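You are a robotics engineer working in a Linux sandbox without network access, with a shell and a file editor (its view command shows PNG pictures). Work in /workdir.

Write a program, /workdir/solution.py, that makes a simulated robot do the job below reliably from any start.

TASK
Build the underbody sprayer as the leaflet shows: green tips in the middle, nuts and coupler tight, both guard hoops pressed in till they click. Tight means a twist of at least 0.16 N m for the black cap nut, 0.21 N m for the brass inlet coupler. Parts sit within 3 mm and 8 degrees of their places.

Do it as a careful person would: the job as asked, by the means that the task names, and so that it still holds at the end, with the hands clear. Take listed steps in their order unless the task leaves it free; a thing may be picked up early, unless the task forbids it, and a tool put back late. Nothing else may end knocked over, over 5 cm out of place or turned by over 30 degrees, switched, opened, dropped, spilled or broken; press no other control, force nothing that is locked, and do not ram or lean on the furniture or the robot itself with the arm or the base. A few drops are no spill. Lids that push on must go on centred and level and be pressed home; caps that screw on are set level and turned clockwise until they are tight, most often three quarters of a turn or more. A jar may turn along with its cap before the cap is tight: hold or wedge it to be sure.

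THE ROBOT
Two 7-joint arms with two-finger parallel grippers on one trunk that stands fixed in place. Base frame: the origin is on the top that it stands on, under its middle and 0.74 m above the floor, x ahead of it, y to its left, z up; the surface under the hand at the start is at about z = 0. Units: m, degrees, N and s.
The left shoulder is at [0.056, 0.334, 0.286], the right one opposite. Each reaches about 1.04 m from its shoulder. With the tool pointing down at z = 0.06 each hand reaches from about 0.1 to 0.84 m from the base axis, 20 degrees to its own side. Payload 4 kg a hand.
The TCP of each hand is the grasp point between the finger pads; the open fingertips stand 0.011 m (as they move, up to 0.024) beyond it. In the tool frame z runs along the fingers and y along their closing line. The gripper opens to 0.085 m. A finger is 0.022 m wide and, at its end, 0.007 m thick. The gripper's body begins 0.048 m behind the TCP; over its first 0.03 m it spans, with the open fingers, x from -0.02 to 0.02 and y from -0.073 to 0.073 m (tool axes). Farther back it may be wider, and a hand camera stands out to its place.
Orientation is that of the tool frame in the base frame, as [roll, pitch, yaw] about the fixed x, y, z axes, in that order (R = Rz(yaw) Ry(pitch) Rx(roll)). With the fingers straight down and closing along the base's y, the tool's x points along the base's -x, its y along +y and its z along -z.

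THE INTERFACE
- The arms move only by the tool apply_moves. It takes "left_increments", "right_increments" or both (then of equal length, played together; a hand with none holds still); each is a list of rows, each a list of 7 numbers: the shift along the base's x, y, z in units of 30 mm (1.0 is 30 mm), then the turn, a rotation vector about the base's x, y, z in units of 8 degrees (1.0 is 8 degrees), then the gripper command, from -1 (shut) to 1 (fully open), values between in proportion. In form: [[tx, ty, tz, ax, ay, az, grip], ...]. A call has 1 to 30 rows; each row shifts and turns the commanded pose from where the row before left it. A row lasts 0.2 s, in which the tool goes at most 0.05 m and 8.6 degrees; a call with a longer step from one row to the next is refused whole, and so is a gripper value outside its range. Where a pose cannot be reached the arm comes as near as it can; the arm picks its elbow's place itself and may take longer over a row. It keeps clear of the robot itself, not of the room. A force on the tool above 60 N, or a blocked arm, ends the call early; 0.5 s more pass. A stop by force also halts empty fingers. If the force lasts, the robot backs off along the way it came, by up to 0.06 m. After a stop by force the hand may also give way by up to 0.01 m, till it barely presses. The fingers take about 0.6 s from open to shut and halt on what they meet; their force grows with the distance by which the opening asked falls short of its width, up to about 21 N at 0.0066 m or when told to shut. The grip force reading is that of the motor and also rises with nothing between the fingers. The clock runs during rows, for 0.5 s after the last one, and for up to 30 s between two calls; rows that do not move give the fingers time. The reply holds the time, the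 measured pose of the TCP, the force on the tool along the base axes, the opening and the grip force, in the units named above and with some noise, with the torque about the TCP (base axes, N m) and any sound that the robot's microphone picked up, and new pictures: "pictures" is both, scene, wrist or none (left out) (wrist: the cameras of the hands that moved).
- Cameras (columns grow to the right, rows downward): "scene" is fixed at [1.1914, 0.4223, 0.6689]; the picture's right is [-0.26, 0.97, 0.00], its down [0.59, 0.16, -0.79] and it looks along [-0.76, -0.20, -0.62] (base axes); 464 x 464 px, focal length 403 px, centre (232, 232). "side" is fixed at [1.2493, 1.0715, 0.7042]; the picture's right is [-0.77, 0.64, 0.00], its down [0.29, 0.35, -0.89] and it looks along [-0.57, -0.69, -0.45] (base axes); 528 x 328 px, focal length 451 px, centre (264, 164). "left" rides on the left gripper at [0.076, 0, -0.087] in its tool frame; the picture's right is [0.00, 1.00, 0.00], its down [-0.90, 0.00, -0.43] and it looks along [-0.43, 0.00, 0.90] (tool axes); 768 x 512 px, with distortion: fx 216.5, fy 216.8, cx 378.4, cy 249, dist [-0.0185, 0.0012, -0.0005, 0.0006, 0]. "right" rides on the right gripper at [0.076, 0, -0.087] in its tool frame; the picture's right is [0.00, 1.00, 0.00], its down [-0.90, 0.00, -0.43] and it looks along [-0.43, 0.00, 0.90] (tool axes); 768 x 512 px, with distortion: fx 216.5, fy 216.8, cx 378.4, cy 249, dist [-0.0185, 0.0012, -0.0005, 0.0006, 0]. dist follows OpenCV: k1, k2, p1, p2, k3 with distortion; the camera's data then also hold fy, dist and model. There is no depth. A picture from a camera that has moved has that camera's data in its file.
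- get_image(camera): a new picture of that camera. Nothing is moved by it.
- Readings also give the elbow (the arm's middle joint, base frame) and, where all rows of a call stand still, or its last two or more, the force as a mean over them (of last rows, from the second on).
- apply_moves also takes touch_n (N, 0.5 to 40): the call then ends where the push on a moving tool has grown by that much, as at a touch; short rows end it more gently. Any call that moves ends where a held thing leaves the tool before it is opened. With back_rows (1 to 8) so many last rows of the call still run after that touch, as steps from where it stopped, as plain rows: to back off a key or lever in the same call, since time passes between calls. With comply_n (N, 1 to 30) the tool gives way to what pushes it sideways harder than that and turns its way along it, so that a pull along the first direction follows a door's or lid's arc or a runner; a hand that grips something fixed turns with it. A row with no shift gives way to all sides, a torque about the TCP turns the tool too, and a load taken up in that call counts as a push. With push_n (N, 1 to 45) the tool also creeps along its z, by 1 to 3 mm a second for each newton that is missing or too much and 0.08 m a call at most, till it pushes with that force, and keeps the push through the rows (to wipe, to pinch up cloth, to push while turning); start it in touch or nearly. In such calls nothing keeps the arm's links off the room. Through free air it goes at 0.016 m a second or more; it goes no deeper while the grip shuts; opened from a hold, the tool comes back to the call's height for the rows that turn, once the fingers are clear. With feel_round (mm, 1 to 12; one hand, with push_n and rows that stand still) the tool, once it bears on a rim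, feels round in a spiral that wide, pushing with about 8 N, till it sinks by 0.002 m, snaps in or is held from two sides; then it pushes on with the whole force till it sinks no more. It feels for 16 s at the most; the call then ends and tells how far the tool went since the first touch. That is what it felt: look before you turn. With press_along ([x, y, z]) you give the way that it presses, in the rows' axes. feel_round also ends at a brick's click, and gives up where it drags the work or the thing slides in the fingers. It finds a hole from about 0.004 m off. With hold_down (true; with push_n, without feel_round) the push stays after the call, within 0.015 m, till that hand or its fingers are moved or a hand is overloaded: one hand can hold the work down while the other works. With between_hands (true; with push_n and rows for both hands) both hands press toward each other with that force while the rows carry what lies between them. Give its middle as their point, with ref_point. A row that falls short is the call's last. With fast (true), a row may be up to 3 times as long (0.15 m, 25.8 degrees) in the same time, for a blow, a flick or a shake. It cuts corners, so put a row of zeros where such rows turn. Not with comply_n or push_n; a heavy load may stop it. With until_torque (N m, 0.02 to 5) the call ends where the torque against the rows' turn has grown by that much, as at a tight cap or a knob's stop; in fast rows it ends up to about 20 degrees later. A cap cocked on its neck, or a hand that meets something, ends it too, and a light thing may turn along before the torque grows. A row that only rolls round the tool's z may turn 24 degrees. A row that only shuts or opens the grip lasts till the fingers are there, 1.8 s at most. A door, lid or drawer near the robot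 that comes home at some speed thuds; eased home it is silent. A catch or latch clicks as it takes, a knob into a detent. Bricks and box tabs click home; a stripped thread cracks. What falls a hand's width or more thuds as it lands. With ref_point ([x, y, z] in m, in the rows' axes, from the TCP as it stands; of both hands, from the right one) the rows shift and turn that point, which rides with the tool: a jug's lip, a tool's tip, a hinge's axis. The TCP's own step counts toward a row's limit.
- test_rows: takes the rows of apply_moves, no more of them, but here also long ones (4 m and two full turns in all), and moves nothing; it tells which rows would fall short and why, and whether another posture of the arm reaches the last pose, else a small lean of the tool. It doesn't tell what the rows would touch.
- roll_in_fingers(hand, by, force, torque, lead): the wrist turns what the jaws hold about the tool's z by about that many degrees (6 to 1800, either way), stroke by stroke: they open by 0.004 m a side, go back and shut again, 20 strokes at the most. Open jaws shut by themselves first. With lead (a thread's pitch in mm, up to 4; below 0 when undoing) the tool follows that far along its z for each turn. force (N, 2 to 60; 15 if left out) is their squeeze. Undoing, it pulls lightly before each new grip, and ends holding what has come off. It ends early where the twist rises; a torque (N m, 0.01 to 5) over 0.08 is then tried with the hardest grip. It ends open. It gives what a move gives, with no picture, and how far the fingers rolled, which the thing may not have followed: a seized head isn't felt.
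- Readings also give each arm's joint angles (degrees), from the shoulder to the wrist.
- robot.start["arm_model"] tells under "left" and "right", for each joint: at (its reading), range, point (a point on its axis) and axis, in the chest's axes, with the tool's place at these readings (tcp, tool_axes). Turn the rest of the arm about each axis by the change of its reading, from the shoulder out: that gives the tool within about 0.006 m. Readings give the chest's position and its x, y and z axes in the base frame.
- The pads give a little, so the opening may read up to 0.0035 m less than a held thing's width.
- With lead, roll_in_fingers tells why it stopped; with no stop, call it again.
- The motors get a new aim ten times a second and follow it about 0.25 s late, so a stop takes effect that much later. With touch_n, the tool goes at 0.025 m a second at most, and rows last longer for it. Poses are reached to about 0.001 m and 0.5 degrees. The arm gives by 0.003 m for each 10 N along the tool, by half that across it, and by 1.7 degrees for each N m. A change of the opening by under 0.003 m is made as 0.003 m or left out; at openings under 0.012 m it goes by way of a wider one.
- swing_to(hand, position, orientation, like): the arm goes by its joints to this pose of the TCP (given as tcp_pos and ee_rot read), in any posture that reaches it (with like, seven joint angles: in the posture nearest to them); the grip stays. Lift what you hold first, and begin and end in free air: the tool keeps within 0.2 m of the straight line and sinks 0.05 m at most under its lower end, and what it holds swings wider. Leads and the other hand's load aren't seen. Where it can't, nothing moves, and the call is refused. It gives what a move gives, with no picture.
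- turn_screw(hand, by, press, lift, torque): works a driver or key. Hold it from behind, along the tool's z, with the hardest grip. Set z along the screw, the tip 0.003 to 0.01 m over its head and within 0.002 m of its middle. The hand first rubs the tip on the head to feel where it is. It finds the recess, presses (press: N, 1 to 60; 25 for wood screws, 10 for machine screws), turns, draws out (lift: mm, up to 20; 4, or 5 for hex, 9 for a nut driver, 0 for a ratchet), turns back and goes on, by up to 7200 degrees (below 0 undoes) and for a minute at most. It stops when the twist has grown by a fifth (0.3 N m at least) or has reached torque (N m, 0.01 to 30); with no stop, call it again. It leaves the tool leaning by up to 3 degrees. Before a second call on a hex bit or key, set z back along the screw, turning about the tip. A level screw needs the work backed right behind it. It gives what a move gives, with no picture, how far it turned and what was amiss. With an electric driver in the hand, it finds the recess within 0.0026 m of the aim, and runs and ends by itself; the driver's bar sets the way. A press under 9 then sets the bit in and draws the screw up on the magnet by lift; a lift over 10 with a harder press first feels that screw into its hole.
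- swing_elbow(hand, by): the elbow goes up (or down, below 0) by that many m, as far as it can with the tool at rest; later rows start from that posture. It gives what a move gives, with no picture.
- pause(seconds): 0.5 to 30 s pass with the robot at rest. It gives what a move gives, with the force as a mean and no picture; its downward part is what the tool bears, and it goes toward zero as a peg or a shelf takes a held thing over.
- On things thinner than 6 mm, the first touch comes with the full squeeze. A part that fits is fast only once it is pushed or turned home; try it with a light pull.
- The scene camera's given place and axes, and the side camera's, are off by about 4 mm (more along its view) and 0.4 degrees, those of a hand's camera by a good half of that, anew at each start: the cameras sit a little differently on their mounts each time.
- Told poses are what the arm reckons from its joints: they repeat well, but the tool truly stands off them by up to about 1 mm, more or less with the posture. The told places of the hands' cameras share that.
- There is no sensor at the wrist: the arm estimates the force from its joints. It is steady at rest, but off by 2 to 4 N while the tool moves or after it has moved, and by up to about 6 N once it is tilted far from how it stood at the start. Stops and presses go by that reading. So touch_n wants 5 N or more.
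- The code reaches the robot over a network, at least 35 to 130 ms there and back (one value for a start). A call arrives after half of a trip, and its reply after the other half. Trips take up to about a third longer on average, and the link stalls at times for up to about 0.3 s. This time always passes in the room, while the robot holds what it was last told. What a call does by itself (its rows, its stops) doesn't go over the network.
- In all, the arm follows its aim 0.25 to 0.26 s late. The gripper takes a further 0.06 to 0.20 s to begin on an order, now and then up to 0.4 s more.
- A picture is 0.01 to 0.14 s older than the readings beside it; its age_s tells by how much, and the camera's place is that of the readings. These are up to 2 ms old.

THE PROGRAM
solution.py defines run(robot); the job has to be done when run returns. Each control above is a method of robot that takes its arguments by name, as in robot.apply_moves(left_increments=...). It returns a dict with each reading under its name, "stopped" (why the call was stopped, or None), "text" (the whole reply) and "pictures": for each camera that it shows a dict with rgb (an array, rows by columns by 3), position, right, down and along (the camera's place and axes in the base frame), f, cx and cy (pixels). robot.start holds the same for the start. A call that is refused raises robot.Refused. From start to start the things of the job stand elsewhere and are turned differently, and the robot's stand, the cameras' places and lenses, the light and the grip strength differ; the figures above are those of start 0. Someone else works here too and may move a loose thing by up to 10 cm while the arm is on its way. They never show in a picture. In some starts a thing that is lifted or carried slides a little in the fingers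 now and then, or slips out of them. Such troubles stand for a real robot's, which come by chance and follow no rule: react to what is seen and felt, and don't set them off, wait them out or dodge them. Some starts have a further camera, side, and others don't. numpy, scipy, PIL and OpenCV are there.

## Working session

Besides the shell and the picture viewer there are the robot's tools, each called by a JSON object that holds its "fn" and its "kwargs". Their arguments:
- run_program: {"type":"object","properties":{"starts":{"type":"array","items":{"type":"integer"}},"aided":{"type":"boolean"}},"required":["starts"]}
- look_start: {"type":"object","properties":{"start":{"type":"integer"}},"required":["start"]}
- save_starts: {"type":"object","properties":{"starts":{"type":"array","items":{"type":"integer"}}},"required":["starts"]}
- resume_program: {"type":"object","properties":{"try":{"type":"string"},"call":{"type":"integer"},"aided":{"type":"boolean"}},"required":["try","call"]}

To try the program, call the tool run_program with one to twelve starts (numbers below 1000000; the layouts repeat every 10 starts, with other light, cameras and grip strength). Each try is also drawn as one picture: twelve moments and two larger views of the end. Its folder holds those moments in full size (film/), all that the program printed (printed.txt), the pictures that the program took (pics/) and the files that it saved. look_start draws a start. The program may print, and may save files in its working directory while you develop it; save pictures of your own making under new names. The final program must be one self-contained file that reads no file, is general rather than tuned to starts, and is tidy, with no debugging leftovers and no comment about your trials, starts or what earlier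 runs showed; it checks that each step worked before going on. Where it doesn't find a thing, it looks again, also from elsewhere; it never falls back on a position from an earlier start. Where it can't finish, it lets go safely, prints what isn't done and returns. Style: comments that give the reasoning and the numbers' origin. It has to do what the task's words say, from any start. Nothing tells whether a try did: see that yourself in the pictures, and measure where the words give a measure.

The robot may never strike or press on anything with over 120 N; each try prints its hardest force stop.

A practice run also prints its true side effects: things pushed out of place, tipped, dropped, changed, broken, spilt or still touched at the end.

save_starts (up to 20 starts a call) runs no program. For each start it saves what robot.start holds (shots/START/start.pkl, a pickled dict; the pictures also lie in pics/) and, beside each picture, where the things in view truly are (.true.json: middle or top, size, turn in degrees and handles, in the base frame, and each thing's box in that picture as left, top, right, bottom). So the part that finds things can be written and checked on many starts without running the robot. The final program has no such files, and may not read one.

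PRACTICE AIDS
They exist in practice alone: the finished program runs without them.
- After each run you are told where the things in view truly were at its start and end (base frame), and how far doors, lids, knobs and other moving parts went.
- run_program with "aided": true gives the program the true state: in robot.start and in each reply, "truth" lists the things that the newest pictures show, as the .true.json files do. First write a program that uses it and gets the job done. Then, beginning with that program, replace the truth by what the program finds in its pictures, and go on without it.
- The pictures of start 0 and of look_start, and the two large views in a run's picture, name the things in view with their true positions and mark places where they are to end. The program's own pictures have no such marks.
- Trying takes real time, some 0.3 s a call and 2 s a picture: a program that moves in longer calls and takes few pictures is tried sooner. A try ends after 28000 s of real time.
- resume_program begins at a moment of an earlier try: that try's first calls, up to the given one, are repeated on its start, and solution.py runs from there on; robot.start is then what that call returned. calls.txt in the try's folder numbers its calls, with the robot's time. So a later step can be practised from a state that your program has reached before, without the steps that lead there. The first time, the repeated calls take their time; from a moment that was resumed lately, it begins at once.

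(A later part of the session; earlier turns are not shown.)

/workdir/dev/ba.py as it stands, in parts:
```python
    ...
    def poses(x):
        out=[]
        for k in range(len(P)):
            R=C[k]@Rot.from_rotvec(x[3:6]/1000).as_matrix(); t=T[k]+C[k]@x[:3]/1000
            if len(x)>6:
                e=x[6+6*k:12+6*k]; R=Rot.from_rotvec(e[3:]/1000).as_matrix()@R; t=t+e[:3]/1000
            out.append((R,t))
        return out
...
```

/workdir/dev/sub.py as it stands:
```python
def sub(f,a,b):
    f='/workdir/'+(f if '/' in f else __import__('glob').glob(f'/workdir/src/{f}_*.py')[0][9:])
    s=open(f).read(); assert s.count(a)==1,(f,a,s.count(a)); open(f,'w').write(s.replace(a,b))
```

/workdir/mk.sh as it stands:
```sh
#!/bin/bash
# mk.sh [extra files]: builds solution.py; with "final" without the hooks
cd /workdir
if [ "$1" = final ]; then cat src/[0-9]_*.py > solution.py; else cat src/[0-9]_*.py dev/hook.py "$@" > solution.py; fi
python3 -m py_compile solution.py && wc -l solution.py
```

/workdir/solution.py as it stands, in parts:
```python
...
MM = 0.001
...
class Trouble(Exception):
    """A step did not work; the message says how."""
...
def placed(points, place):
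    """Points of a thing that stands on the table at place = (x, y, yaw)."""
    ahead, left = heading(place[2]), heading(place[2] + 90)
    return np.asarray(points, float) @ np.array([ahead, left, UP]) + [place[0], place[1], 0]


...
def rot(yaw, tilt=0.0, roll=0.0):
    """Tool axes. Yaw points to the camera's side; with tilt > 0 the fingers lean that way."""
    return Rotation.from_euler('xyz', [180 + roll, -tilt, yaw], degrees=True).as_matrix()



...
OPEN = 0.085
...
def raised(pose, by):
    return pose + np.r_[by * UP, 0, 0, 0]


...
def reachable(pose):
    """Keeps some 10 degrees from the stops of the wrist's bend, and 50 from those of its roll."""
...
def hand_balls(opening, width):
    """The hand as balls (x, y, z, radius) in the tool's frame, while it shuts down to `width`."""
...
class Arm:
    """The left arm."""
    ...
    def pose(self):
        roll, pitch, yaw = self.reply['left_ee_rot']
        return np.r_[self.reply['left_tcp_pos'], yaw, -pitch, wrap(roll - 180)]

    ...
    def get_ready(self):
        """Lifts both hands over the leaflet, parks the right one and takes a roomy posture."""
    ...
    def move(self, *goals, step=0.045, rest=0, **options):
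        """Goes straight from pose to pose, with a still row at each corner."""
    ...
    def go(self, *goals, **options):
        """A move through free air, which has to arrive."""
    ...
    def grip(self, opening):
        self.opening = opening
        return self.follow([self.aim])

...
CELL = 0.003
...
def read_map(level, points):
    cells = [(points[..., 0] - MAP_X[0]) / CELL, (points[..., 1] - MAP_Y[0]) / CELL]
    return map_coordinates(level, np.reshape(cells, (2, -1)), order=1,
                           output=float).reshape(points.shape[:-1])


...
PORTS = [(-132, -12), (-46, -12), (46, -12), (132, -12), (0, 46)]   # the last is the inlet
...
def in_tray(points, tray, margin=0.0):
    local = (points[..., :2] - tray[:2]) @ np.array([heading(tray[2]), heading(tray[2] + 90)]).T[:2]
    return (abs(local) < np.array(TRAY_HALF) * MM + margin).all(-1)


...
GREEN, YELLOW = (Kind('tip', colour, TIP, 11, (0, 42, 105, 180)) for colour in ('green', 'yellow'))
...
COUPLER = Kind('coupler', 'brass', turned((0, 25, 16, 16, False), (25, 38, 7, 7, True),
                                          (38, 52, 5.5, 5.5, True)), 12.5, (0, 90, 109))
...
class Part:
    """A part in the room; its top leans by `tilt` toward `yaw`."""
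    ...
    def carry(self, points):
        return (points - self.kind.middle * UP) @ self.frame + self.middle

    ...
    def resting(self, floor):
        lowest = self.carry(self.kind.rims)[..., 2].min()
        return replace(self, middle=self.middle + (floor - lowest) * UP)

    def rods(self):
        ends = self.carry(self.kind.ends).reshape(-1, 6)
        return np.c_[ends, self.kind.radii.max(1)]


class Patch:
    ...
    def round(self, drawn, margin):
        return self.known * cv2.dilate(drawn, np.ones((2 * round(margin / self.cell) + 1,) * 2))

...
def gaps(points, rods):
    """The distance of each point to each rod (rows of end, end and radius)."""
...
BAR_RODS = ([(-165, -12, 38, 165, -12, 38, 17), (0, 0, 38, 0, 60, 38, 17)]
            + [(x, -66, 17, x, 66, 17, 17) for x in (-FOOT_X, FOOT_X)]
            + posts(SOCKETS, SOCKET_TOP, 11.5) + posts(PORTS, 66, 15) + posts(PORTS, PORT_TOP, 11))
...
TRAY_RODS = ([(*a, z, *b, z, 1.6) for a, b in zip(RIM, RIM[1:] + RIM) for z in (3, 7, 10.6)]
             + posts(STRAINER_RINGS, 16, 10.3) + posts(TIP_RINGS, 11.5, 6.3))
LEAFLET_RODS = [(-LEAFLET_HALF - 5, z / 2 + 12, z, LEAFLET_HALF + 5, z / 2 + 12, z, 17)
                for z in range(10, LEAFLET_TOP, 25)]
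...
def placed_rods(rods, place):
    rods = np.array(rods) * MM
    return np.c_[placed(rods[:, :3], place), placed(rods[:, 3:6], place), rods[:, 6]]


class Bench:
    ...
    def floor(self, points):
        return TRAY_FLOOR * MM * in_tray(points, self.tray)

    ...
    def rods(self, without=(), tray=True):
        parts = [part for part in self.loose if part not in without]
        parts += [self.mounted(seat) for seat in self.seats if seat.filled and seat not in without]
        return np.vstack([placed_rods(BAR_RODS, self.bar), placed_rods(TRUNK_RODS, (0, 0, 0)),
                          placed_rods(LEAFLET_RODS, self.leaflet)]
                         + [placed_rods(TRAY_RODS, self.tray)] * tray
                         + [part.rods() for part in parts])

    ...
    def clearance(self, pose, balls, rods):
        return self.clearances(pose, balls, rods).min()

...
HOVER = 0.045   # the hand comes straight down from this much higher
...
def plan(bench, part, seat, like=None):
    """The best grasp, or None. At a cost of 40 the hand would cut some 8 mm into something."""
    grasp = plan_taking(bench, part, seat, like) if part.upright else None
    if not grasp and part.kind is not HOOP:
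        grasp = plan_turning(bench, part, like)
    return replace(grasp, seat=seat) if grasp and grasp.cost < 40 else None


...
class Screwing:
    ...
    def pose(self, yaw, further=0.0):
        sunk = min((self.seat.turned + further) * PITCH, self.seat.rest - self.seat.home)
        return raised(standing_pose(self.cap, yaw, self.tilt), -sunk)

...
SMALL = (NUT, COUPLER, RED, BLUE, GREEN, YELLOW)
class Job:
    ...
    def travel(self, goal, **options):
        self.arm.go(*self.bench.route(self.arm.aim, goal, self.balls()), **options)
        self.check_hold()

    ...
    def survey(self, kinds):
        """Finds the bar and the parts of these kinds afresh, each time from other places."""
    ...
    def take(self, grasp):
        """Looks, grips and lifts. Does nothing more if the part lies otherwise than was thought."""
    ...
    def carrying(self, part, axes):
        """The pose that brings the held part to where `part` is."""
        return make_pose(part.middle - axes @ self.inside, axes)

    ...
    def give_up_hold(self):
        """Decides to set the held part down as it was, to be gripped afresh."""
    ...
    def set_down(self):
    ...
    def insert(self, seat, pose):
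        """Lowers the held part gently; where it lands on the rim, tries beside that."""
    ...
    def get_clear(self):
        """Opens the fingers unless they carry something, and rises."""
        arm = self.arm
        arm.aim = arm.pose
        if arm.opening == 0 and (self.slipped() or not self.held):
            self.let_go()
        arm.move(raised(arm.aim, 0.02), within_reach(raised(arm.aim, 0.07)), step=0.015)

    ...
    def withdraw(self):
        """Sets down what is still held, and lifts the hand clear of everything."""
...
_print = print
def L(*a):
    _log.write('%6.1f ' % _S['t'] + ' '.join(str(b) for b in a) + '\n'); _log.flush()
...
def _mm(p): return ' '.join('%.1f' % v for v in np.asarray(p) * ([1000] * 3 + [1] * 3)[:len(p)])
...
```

```bash
cd /workdir; for r in runs/028_start7[1-9] runs/028_start8[07]; do echo $r; grep -m1 -A15 SURVEY $r/log.txt | grep -v "tilt 0 \|TAKE\|#\|VIEW" | cut -c8-150; grep -m1 -A15 SURVEY $r/log.txt | grep "brass.*tilt 0"; done
```

```text
runs/028_start71
SURVEY bar [   0.4041    0.1794 -178.7461] tray [0.7188 0.1699 0.3788] leaflet [   0.316   -0.013 -176.   ] mount [-4.9588  1.4688 -1.1148  0.8
    brass coupler [576.6 50.9 15.9] yaw 111 tilt 90 score 0.89
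    green tip [732.5 242.9 12.3] yaw -63 tilt 105 score 0.84
runs/028_start72
SURVEY bar [ 0.3917  0.2353 18.3959] tray [0.7203 0.1697 0.1874] leaflet [  0.403  -0.076 164.   ] mount [-1.2116  3.0865 -1.3758 -1.7639  6.72
    brass coupler [583.2 34.5 15.9] yaw -25 tilt 90 score 0.87
runs/028_start73
SURVEY bar [   0.4104    0.1164 -176.859 ] tray [0.7221 0.1615 1.8372] leaflet [  0.322  -0.064 174.   ] mount [ 0.7072  1.7889  0.995  -1.8659
    brass coupler [681.3 -9.7 15.9] yaw 73 tilt 90 score 0.85
    yellow tip [714.3 278.6 15.2] yaw 0 tilt 180 score 0.80
runs/028_start74
SURVEY bar [ 0.4082  0.1863 -8.4069] tray [0.7203 0.1705 0.2088] leaflet [   0.349   -0.025 -166.   ] mount [-0.4732 -0.4097 -0.0696  1.7406  0
    brass coupler [653.6 -72.9 15.9] yaw -22 tilt 90 score 0.81
runs/028_start75
SURVEY bar [0.4002 0.2846 8.9791] tray [0.7198 0.1711 0.1254] leaflet [  0.295   0.011 172.   ] mount [-1.8162  1.3215  1.9274 -2.1904  2.4625 
    brass coupler [693.7 -55.0 15.9] yaw -95 tilt 90 score 0.90
runs/028_start76
SURVEY bar [  0.4161   0.0713 176.0992] tray [0.7203 0.1699 0.2792] leaflet [   0.316   -0.037 -178.   ] mount [ 0.1312 -0.0234 -3.357  -7.7938
    brass coupler [696.4 83.5 19.9] yaw 31 tilt 90 score 0.82
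    green tip [738.7 241.6 12.3] yaw -66 tilt 105 score 0.84
runs/028_start78
SURVEY bar [  0.4049   0.2586 -17.09  ] tray [0.7198 0.171  0.0321] leaflet [   0.283   -0.028 -168.   ] mount [-0.4944 -0.1836 -5.9243 -0.4794
    brass coupler [639.5 -0.2 15.9] yaw 3 tilt 90 score 0.85
    green tip [712.9 186.7 12.3] yaw -100 tilt 105 score 0.83
runs/028_start79
SURVEY bar [  0.4042   0.1992 172.2213] tray [0.72   0.1709 0.3422] leaflet [  0.424  -0.079 166.   ] mount [-0.3359  1.3843 -6.8685 -4.7686  0
    brass coupler [555.0 56.4 15.9] yaw 167 tilt 90 score 0.83
    blue strainer [767.4 -5.1 10.0] yaw -108 tilt 83 score 0.76
runs/028_start80
SURVEY bar [   0.3909    0.2092 -180.6506] tray [  0.7207   0.1692 360.0883] leaflet [   0.364   -0.067 -180.   ] mount [-0.8814  0.3948  1.795
    brass coupler [560.0 48.4 15.9] yaw -65 tilt 90 score 0.89
runs/028_start87
SURVEY bar [   0.2972    0.1878 -174.4033] tray [ 0.6218  0.1687 -0.4293] leaflet [   0.259   -0.061 -176.   ] mount [-1.7025 -3.9849 -4.4312 -
    brass coupler [468.0 65.5 15.9] yaw -19 tilt 90 score 0.82
```

```bash
cd /workdir; cat dev/t_fuzz.py; echo -----; cat dev/t_fuzz2.py; time python3 dev/t_fuzz.py 2>&1 | tail -30
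```

```text
exec(open('dev/lib.py').read())
for flip in 0,180:
  for turn in -20,0,20:
    print('yaw',flip+turn)
    for x in .28,.31,.35,.39,.43:
        row=[]
        for y in .02,.07,.13,.19,.25,.30:
            b=Bench(); b.bar=np.array([x,y,flip+turn]); b.tray=np.array([x+.32,.17,0]); b.leaflet=np.array([x-.06,min(y-.2,0),180+turn/2]); bad=''
            for seat in b.seats:
                try:
                    t,a,l=working_range(b,seat)
                except Trouble: bad+=seat.kind.family[0]
                seat.filled=seat.done=True
            row.append('%-6s'%(bad or '.'))
        print('   x',x,' '.join(row),flush=True)
-----
exec(open('dev/lib.py').read())
for dx in 0,-.1:
 for turn in -28,-20,-10,0,10,20:
    print('stand',dx,'yaw',turn)
    for x in .38,.39,.40,.42:
        row=[]
        for y in .07,.13,.19,.22,.25,.28,.30:
            b=Bench(); b.bar=np.array([x+dx,y,turn]); b.tray=np.array([.72+dx,.17,0]); b.leaflet=np.array([.31+dx,min(y-.2,-0.013),180+turn/2]); bad=''
            for seat in b.seats[:-2]: seat.filled=seat.done=True
            seat=b.seats[-2]; 
            try: t,a,l=working_range(b,seat); bad='%d/%d'%(t,a)
            except Trouble: bad='X'
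            for hx in .09,.14:
                h=Part(HOOP,np.array([hx+dx,.17,.074]),5.); b.loose=[h]
                g=plan_taking(b,h,seat)
                bad+=' '+('X' if not g else '%d(%.0f)'%(g.pose[4],g.cost))
            row.append('%-24s'%bad)
        print('   x',x,' '.join(row),flush=True)
yaw 0
   x 0.28 .      .      .      .      .      stnh  
   x 0.31 .      .      .      .      .      nh    
   x 0.35 .      .      .      .      .      .     
   x 0.39 .      .      .      .      .      .     
   x 0.43 .      .      .      .      .      .     
yaw 20
   x 0.28 .      .      .      .      .      .     
   x 0.31 .      .      .      .      .      .     
   x 0.35 .      .      .      .      .      .     
   x 0.39 .      .      .      .      .      .     
   x 0.43 .      .      .      .      .      .     
yaw 160
   x 0.28 .      .      .      .      stnh   stnh  
   x 0.31 .      .      .      .      h      n     
   x 0.35 .      .      .      .      .      .     
   x 0.39 .      .      .      .      .      .     
   x 0.43 .      .      .      .      .      .     
yaw 180
   x 0.28 .      .      .      .      sn     stnh  
   x 0.31 .      .      .      .      .      snh   
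   x 0.35 .      .      .      .      .      .     
   x 0.39 .      .      .      .      .      .     
   x 0.43 .      .      .      .      .      .     
yaw 200
   x 0.28 .      .      .      .      .      sn    
   x 0.31 .      .      .      .      .      .     
   x 0.35 .      .      .      .      .      .     
   x 0.39 .      .      .      .      .      .     
   x 0.43 .      .      .      .      .      .     
real	3m57.732s
user	3m56.733s
sys	0m0.054s
```

```bash
cd /workdir; cp -r src /tmp/src_028; cp solution.py /tmp/sol_028.py; python3 - <<'E'
import sys; sys.path.insert(0,'dev')
from sub import sub
sub('8','''        if arm.move(raised(pose, 0.004), pose, step=0.005, touch_n=8):
            if arm.pose[2] > pose[2] + 0.004:
                raise Trouble(f'the fingers met something beside the {kind.name}')
            arm.go(raised(arm.aim, 0.001))
''','''        for _ in range(2):   # the force reading wanders; only a real obstacle stops the hand twice
            if not arm.move(raised(pose, 0.004), pose, step=0.005, touch_n=8):
                return
            if arm.pose[2] < pose[2] + 0.004:
                return arm.go(raised(arm.aim, 0.001))
        raise Trouble(f'the fingers met something beside the {kind.name}')
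''')
E
cat > dev/x_mix.py <<'E'
# practice only: rearranges the bench, then runs the program with one dropped part
_S['limit'] = 7; _S['drop'] = None
def _bar_points(place):
    r = placed_rods(BAR_RODS[:4], place)
    return np.vstack([np.linspace(x[:3], x[3:6], 14) for x in r])
def scramble(robot, rng):
    job = Job(robot); arm, b = job.arm, job.bench
    arm.get_ready(); job.survey(SMALL); dx = -.1 if b.tray[0] < .67 else 0
    others = np.vstack([placed_rods(LEAFLET_RODS, b.leaflet), placed_rods(TRAY_RODS, b.tray)] + [p.rods() for p in b.loose])
    base = 180 * round(b.bar[2] / 180)
    def free(q):
        P = _bar_points(q)
        return gaps(P, others).min() > .024 and P[:, 0].min() > .205 + dx and read_map(cv2.distanceTransform(b.top, cv2.DIST_L2, 5) * CELL, P).min() > .02
    for _ in range(400):
        new = np.array([rng.uniform(.39, .42) + dx, rng.uniform(.06, .29 if not dx else .23), base + rng.uniform(-19, 19)])
        if abs(new - b.bar) @ [1, 1, .004] > .07 and all(free(q) for q in np.linspace(b.bar, new, 6)[2:]): break
    else: new = b.bar
    side = 1 if base % 360 == 0 else -1
    def grip_at(q, z): return np.r_[placed(np.array([89 * side, -12, 0]) * MM, q)[:2], z, q[2] - base, 0, 0]
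    arm.opening = .05; job.travel(grip_at(b.bar, .12)); arm.move(grip_at(b.bar, .052), step=.008, touch_n=10); arm.grip(0)
    arm.move(grip_at(new, .052), step=.004); arm.grip(.05); arm.move(raised(arm.aim, .08), step=.015)
    L('MIX bar', b.bar, '->', new); job.survey(())
    inland = cv2.distanceTransform(b.top, cv2.DIST_L2, 5) * CELL
    picks = [p for p in b.loose if p.kind is COUPLER] + list(rng.permutation([p for p in b.loose if p.kind is not COUPLER and p.upright])[:7])
    for n, part in enumerate(picks):
        try:
            seat = next(s for s in b.seats if s.kind is part.kind and s.spot != PORTS[0] and s.spot != PORTS[3]) if part.kind is not YELLOW else b.steps[1][0]
            g = plan(b, part, seat)
            if not g: continue
            job.take(g)
            if not job.held: continue
            h = job.held; rods = b.rods(); topple = part.kind.family in ('tip', 'strainer') and n >= 5
            for _ in range(3000):
                yaw = rng.uniform(-120, 120)
                if part.kind is COUPLER:
                    spot = np.array([rng.uniform(.52, .74) + dx, rng.uniform(-.09, .11), 0])
                    goal = Part(part.kind, spot, h.part.yaw + yaw - h.pose[3], h.part.tilt); axes = rot(yaw, *h.pose[4:])
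                else:
                    spot = np.array([rng.uniform(.635, .79) + dx, rng.uniform(0, .345), 0]); d = 52 * topple
                    goal = Part(part.kind, spot, yaw + 180, d); axes = rot(yaw, h.pose[4] + d, h.pose[5])
                    if topple and not in_tray(spot, b.tray, -.025): continue
                goal = goal.resting(b.floor(spot)); pose = job.carrying(goal, axes)
                pts = goal.carry(goal.kind.rims.reshape(-1, 3))
                if read_map(inland, pts).min() < .015 or gaps(pts, rods).min() < (.008 if topple else .005): continue
                if reachable(pose) and reachable(raised(pose, HOVER)) and b.clearance(pose, hand_balls(round(h.width + .008, 4), h.width), rods) > .0015:
                    h.goal, h.axes = goal, axes; break
            else: job.give_up_hold()
            job.set_down()
        except job.faults as e:
            L('MIX trouble', e); job.get_clear()
            if job.held: job.give_up_hold(); job.set_down()
    job.withdraw(); arm.grip(OPEN); robot.start = arm.reply
_follow = Arm.follow
def _follow2(arm, poses, **o):
    job, d = _S.get('job'), _S['drop']
    if d and job.held and job.held.part.kind.family == d[0] and not o and len(poses) >= 6 and arm.opening == 0:
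        d[1] -= 1
        if d[1] < 0:
            _S['drop'] = None; k = int(d[2] * (len(poses) - 4)) + 3
            _follow(arm, poses[:k]); arm.opening = arm.width + .008; _follow(arm, [poses[k]]); arm.opening = 0; _follow(arm, [poses[k]] * 3)
            L('DROPPED', job.held.part.kind.name, _mm(arm.pose)); return 'dropped by the harness'
    return _follow(arm, poses, **o)
Arm.follow = _follow2
_init = Job.__init__
def _init2(job, robot): _init(job, robot); _S['job'] = job
Job.__init__ = _init2
_run2 = _run
def _run(robot):
    rng = np.random.default_rng(int(robot.start['pictures']['scene']['rgb'].astype(int).sum()))
    scramble(robot, rng); L('MIXED'); _print('mixed at %.0f s, call %d' % (_S['t'], _S['calls']))
    fam = rng.choice(['strainer', 'tip', 'nut', 'nut', 'coupler', 'hoop'])
    _S['drop'] = [fam, rng.integers({'coupler': 3, 'hoop': 4}.get(fam, 7)), rng.random()]
    _run2(robot)
E
./mk.sh dev/x_mix.py; grep -n "def read_map" -A6 src/*.py; grep -n "def placed" -A6 src/0*.py
cat > /tmp/stop.py <<'E'
def _run2(robot): pass
E
./mk.sh dev/x_mix.py /tmp/stop.py
```

```text
1842 solution.py
src/2_view.py:111:def read_map(level, points):
src/2_view.py-112-    cells = [(points[..., 0] - MAP_X[0]) / CELL, (points[..., 1] - MAP_Y[0]) / CELL]
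src/2_view.py-113-    return map_coordinates(level, np.reshape(cells, (2, -1)), order=1,
src/2_view.py-114-                           output=float).reshape(points.shape[:-1])
src/2_view.py-115-
src/2_view.py-116-
src/2_view.py-117-def level_map(views, colour, height):
50:def placed(points, place):
51-    """Points of a thing that stands on the table at place = (x, y, yaw)."""
52-    ahead, left = heading(place[2]), heading(place[2] + 90)
53-    return np.asarray(points, float) @ np.array([ahead, left, UP]) + [place[0], place[1], 0]
54-
55-
56-def circle(axis=UP, count=24):
1843 solution.py
```

{"fn": "run_program", "kwargs": {"starts": [102,107], "aided": true}}

```text
start 102: the program ran to its end; ended at 272 s after 142 calls; force stops 0; side effects: none; picture: runs/029_start102/film.png
truly, at the start (base frame, m): spray bar middle [0.392, 0.236, 0.039], turned 18.0 degrees; blue strainer middle [0.778, 0.274, 0.02], turned -90.0 degrees; yellow spray tip middle [0.722, 0.274, 0.016], turned -90.0 degrees; blue strainer middle [0.739, 0.342, 0.016], turned -130.0 degrees; green spray tip middle [0.722, 0.222, 0.016], turned -90.0 degrees; blue strainer middle [0.778, 0.17, 0.02], turned -90.0 degrees; green spray tip middle [0.722, 0.118, 0.016], turned -90.0 degrees; blue strainer middle [0.778, 0.118, 0.02], turned -90.0 degrees; yellow spray tip middle [0.722, 0.17, 0.016], turned -90.0 degrees; red strainer middle [0.755, 0.043, 0.02], turned -135.0 degrees; black cap nut middle [0.666, 0.274, 0.017], turned -90.0 degrees; black cap nut middle [0.666, 0.326, 0.013], turned -90.0 degrees; black cap nut middle [0.666, 0.17, 0.017], turned -90.0 degrees; black cap nut middle [0.666, 0.118, 0.017], turned -90.0 degrees; brass inlet coupler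 middle [0.595, 0.031, 0.016], turned -23.0 degrees; orange guard hoop middle [0.14, 0.162, 0.053], turned 177.0 degrees
truly, at the end (base frame, m): spray bar middle [0.407, 0.164, 0.039], turned 4.0 degrees; blue strainer middle [0.748, 0.242, 0.012], turned -48.0 degrees; yellow spray tip middle [0.658, 0.331, 0.011], turned -22.0 degrees; blue strainer middle [0.739, 0.342, 0.016], turned -130.0 degrees; green spray tip middle [0.729, 0.062, 0.014], turned -83.0 degrees; blue strainer middle [0.778, 0.17, 0.02], turned -90.0 degrees; green spray tip middle [0.722, 0.118, 0.016], turned -90.0 degrees; blue strainer middle [0.778, 0.118, 0.02], turned -90.0 degrees; yellow spray tip middle [0.666, 0.064, 0.014], turned -170.0 degrees; red strainer middle [0.684, 0.22, 0.02], turned -42.0 degrees; black cap nut middle [0.655, 0.264, 0.017], turned -71.0 degrees; black cap nut middle [0.704, 0.342, 0.013], turned 39.0 degrees; black cap nut middle [0.666, 0.17, 0.017], turned -90.0 degrees; black cap nut middle [0.667, 0.119, 0.017], turned -89.0 degrees; brass inlet coupler middle [0.627, -0.014, 0.016], turned -40.0 degrees; orange guard hoop middle [0.14, 0.162, 0.053], turned 177.0 degrees
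mixed at 272 s, call 142
wall 532 s, sim 272 s, 27 pictures

start 107: the program ran to its end; ended at 254 s after 138 calls; force stops 0; side effects: none; picture: runs/029_start107/film.png
truly, at the start (base frame, m): spray bar middle [0.295, 0.188, 0.039], turned -174.0 degrees; blue strainer middle [0.678, 0.274, 0.02], turned -90.0 degrees; yellow spray tip middle [0.622, 0.274, 0.016], turned -90.0 degrees; blue strainer middle [0.662, 0.332, 0.016], turned 1.0 degrees; green spray tip middle [0.641, 0.225, 0.015], turned 109.0 degrees; blue strainer middle [0.553, 0.336, 0.016], turned 114.0 degrees; green spray tip middle [0.628, 0.098, 0.015], turned 108.0 degrees; blue strainer middle [0.613, 0.333, 0.016], turned 76.0 degrees; yellow spray tip middle [0.622, 0.17, 0.016], turned -90.0 degrees; red strainer middle [0.678, 0.066, 0.02], turned -90.0 degrees; black cap nut middle [0.576, 0.282, 0.017], turned -57.0 degrees; black cap nut middle [0.566, 0.222, 0.017], turned -90.0 degrees; black cap nut middle [0.566, 0.17, 0.017], turned -90.0 degrees; black cap nut middle [0.566, 0.118, 0.017], turned -90.0 degrees; brass inlet coupler middle [0.48, 0.062, 0.016], turned -20.0 degrees; orange guard hoop middle [0.043, 0.191, 0.053], turned -172.0 degrees
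truly, at the end (base frame, m): spray bar middle [0.307, 0.17, 0.039], turned -167.0 degrees; blue strainer middle [0.678, 0.274, 0.02], turned -90.0 degrees; yellow spray tip middle [0.601, 0.192, 0.015], turned -20.0 degrees; blue strainer middle [0.662, 0.332, 0.016], turned 1.0 degrees; green spray tip middle [0.641, 0.225, 0.015], turned 109.0 degrees; blue strainer middle [0.564, 0.336, 0.016], turned 173.0 degrees; green spray tip middle [0.618, 0.073, 0.015], turned 27.0 degrees; blue strainer middle [0.641, 0.103, 0.013], turned 49.0 degrees; yellow spray tip middle [0.594, 0.085, 0.014], turned -67.0 degrees; red strainer middle [0.678, 0.066, 0.02], turned -90.0 degrees; black cap nut middle [0.576, 0.282, 0.017], turned -57.0 degrees; black cap nut middle [0.566, 0.222, 0.017], turned -90.0 degrees; black cap nut middle [0.663, 0.003, 0.013], turned -137.0 degrees; black cap nut middle [0.571, 0.151, 0.017], turned -34.0 degrees; brass inlet coupler middle [0.497, 0.041, 0.016], turned -21.0 degrees; orange guard hoop middle [0.043, 0.191, 0.053], turned -172.0 degrees
mixed at 254 s, call 138
wall 491 s, sim 254 s, 27 pictures
```

```bash
cd /workdir && ls && cat mk.sh && wc -l src/* && cat dev/x_mix.py | head -150
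```

```text
__pycache__
dev
mk.sh
pics
runs
shots
solution.py
src
start0
truth_list.py
v
#!/bin/bash
# mk.sh [extra files]: builds solution.py; with "final" without the hooks
cd /workdir
if [ "$1" = final ]; then cat src/[0-9]_*.py > solution.py; else cat src/[0-9]_*.py dev/hook.py "$@" > solution.py; fi
python3 -m py_compile solution.py && wc -l solution.py
   66 src/0_head.py
  161 src/1_arm.py
  127 src/2_view.py
  158 src/3_fixtures.py
  242 src/4_parts.py
  228 src/5_bench.py
  216 src/6_plan.py
   73 src/7_caps.py
  418 src/8_job.py
 1689 total
# practice only: rearranges the bench, then runs the program with one dropped part
_S['limit'] = 7; _S['drop'] = None
def _bar_points(place):
    r = placed_rods(BAR_RODS[:4], place)
    return np.vstack([np.linspace(x[:3], x[3:6], 14) for x in r])
def scramble(robot, rng):
    job = Job(robot); arm, b = job.arm, job.bench
    arm.get_ready(); job.survey(SMALL); dx = -.1 if b.tray[0] < .67 else 0
    others = np.vstack([placed_rods(LEAFLET_RODS, b.leaflet), placed_rods(TRAY_RODS, b.tray)] + [p.rods() for p in b.loose])
    base = 180 * round(b.bar[2] / 180)
    def free(q):
        P = _bar_points(q)
        return gaps(P, others).min() > .024 and P[:, 0].min() > .205 + dx and read_map(cv2.distanceTransform(b.top, cv2.DIST_L2, 5) * CELL, P).min() > .02
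    for _ in range(400):
        new = np.array([rng.uniform(.39, .42) + dx, rng.uniform(.06, .29 if not dx else .23), base + rng.uniform(-19, 19)])
        if abs(new - b.bar) @ [1, 1, .004] > .07 and all(free(q) for q in np.linspace(b.bar, new, 6)[2:]): break
    else: new = b.bar
    side = 1 if base % 360 == 0 else -1
    def grip_at(q, z): return np.r_[placed(np.array([89 * side, -12, 0]) * MM, q)[:2], z, q[2] - base, 0, 0]
    arm.opening = .05; job.travel(grip_at(b.bar, .12)); arm.move(grip_at(b.bar, .052), step=.008, touch_n=10); arm.grip(0)
    arm.move(grip_at(new, .052), step=.004); arm.grip(.05); arm.move(raised(arm.aim, .08), step=.015)
    L('MIX bar', b.bar, '->', new); job.survey(())
    inland = cv2.distanceTransform(b.top, cv2.DIST_L2, 5) * CELL
    picks = [p for p in b.loose if p.kind is COUPLER] + list(rng.permutation([p for p in b.loose if p.kind is not COUPLER and p.upright])[:7])
    for n, part in enumerate(picks):
        try:
            seat = next(s for s in b.seats if s.kind is part.kind and s.spot != PORTS[0] and s.spot != PORTS[3]) if part.kind is not YELLOW else b.steps[1][0]
            g = plan(b, part, seat)
            if not g: continue
            job.take(g)
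            if not job.held: continue
            h = job.held; rods = b.rods(); topple = part.kind.family in ('tip', 'strainer') and n >= 5
            for _ in range(3000):
                yaw = rng.uniform(-120, 120)
                if part.kind is COUPLER:
                    spot = np.array([rng.uniform(.52, .74) + dx, rng.uniform(-.09, .11), 0])
                    goal = Part(part.kind, spot, h.part.yaw + yaw - h.pose[3], h.part.tilt); axes = rot(yaw, *h.pose[4:])
                else:
                    spot = np.array([rng.uniform(.635, .79) + dx, rng.uniform(0, .345), 0]); d = 52 * topple
                    goal = Part(part.kind, spot, yaw + 180, d); axes = rot(yaw, h.pose[4] + d, h.pose[5])
                    if topple and not in_tray(spot, b.tray, -.025): continue
                goal = goal.resting(b.floor(spot)); pose = job.carrying(goal, axes)
                pts = goal.carry(goal.kind.rims.reshape(-1, 3))
                if read_map(inland, pts).min() < .015 or gaps(pts, rods).min() < (.008 if topple else .005): continue
                if reachable(pose) and reachable(raised(pose, HOVER)) and b.clearance(pose, hand_balls(round(h.width + .008, 4), h.width), rods) > .0015:
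                    h.goal, h.axes = goal, axes; break
            else: job.give_up_hold()
            job.set_down()
        except job.faults as e:
            L('MIX trouble', e); job.get_clear()
            if job.held: job.give_up_hold(); job.set_down()
    job.withdraw(); arm.grip(OPEN); robot.start = arm.reply
_follow = Arm.follow
def _follow2(arm, poses, **o):
    job, d = _S.get('job'), _S['drop']
    if d and job.held and job.held.part.kind.family == d[0] and not o and len(poses) >= 6 and arm.opening == 0:
        d[1] -= 1
        if d[1] < 0:
            _S['drop'] = None; k = int(d[2] * (len(poses) - 4)) + 3
            _follow(arm, poses[:k]); arm.opening = arm.width + .008; _follow(arm, [poses[k]]); arm.opening = 0; _follow(arm, [poses[k]] * 3)
            L('DROPPED', job.held.part.kind.name, _mm(arm.pose)); return 'dropped by the harness'
    return _follow(arm, poses, **o)
Arm.follow = _follow2
_init = Job.__init__
def _init2(job, robot): _init(job, robot); _S['job'] = job
Job.__init__ = _init2
_run2 = _run
def _run(robot):
    rng = np.random.default_rng(int(robot.start['pictures']['scene']['rgb'].astype(int).sum()))
    scramble(robot, rng); L('MIXED'); _print('mixed at %.0f s, call %d' % (_S['t'], _S['calls']))
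    fam = rng.choice(['strainer', 'tip', 'nut', 'nut', 'coupler', 'hoop'])
    _S['drop'] = [fam, rng.integers({'coupler': 3, 'hoop': 4}.get(fam, 7)), rng.random()]
    _run2(robot)
```

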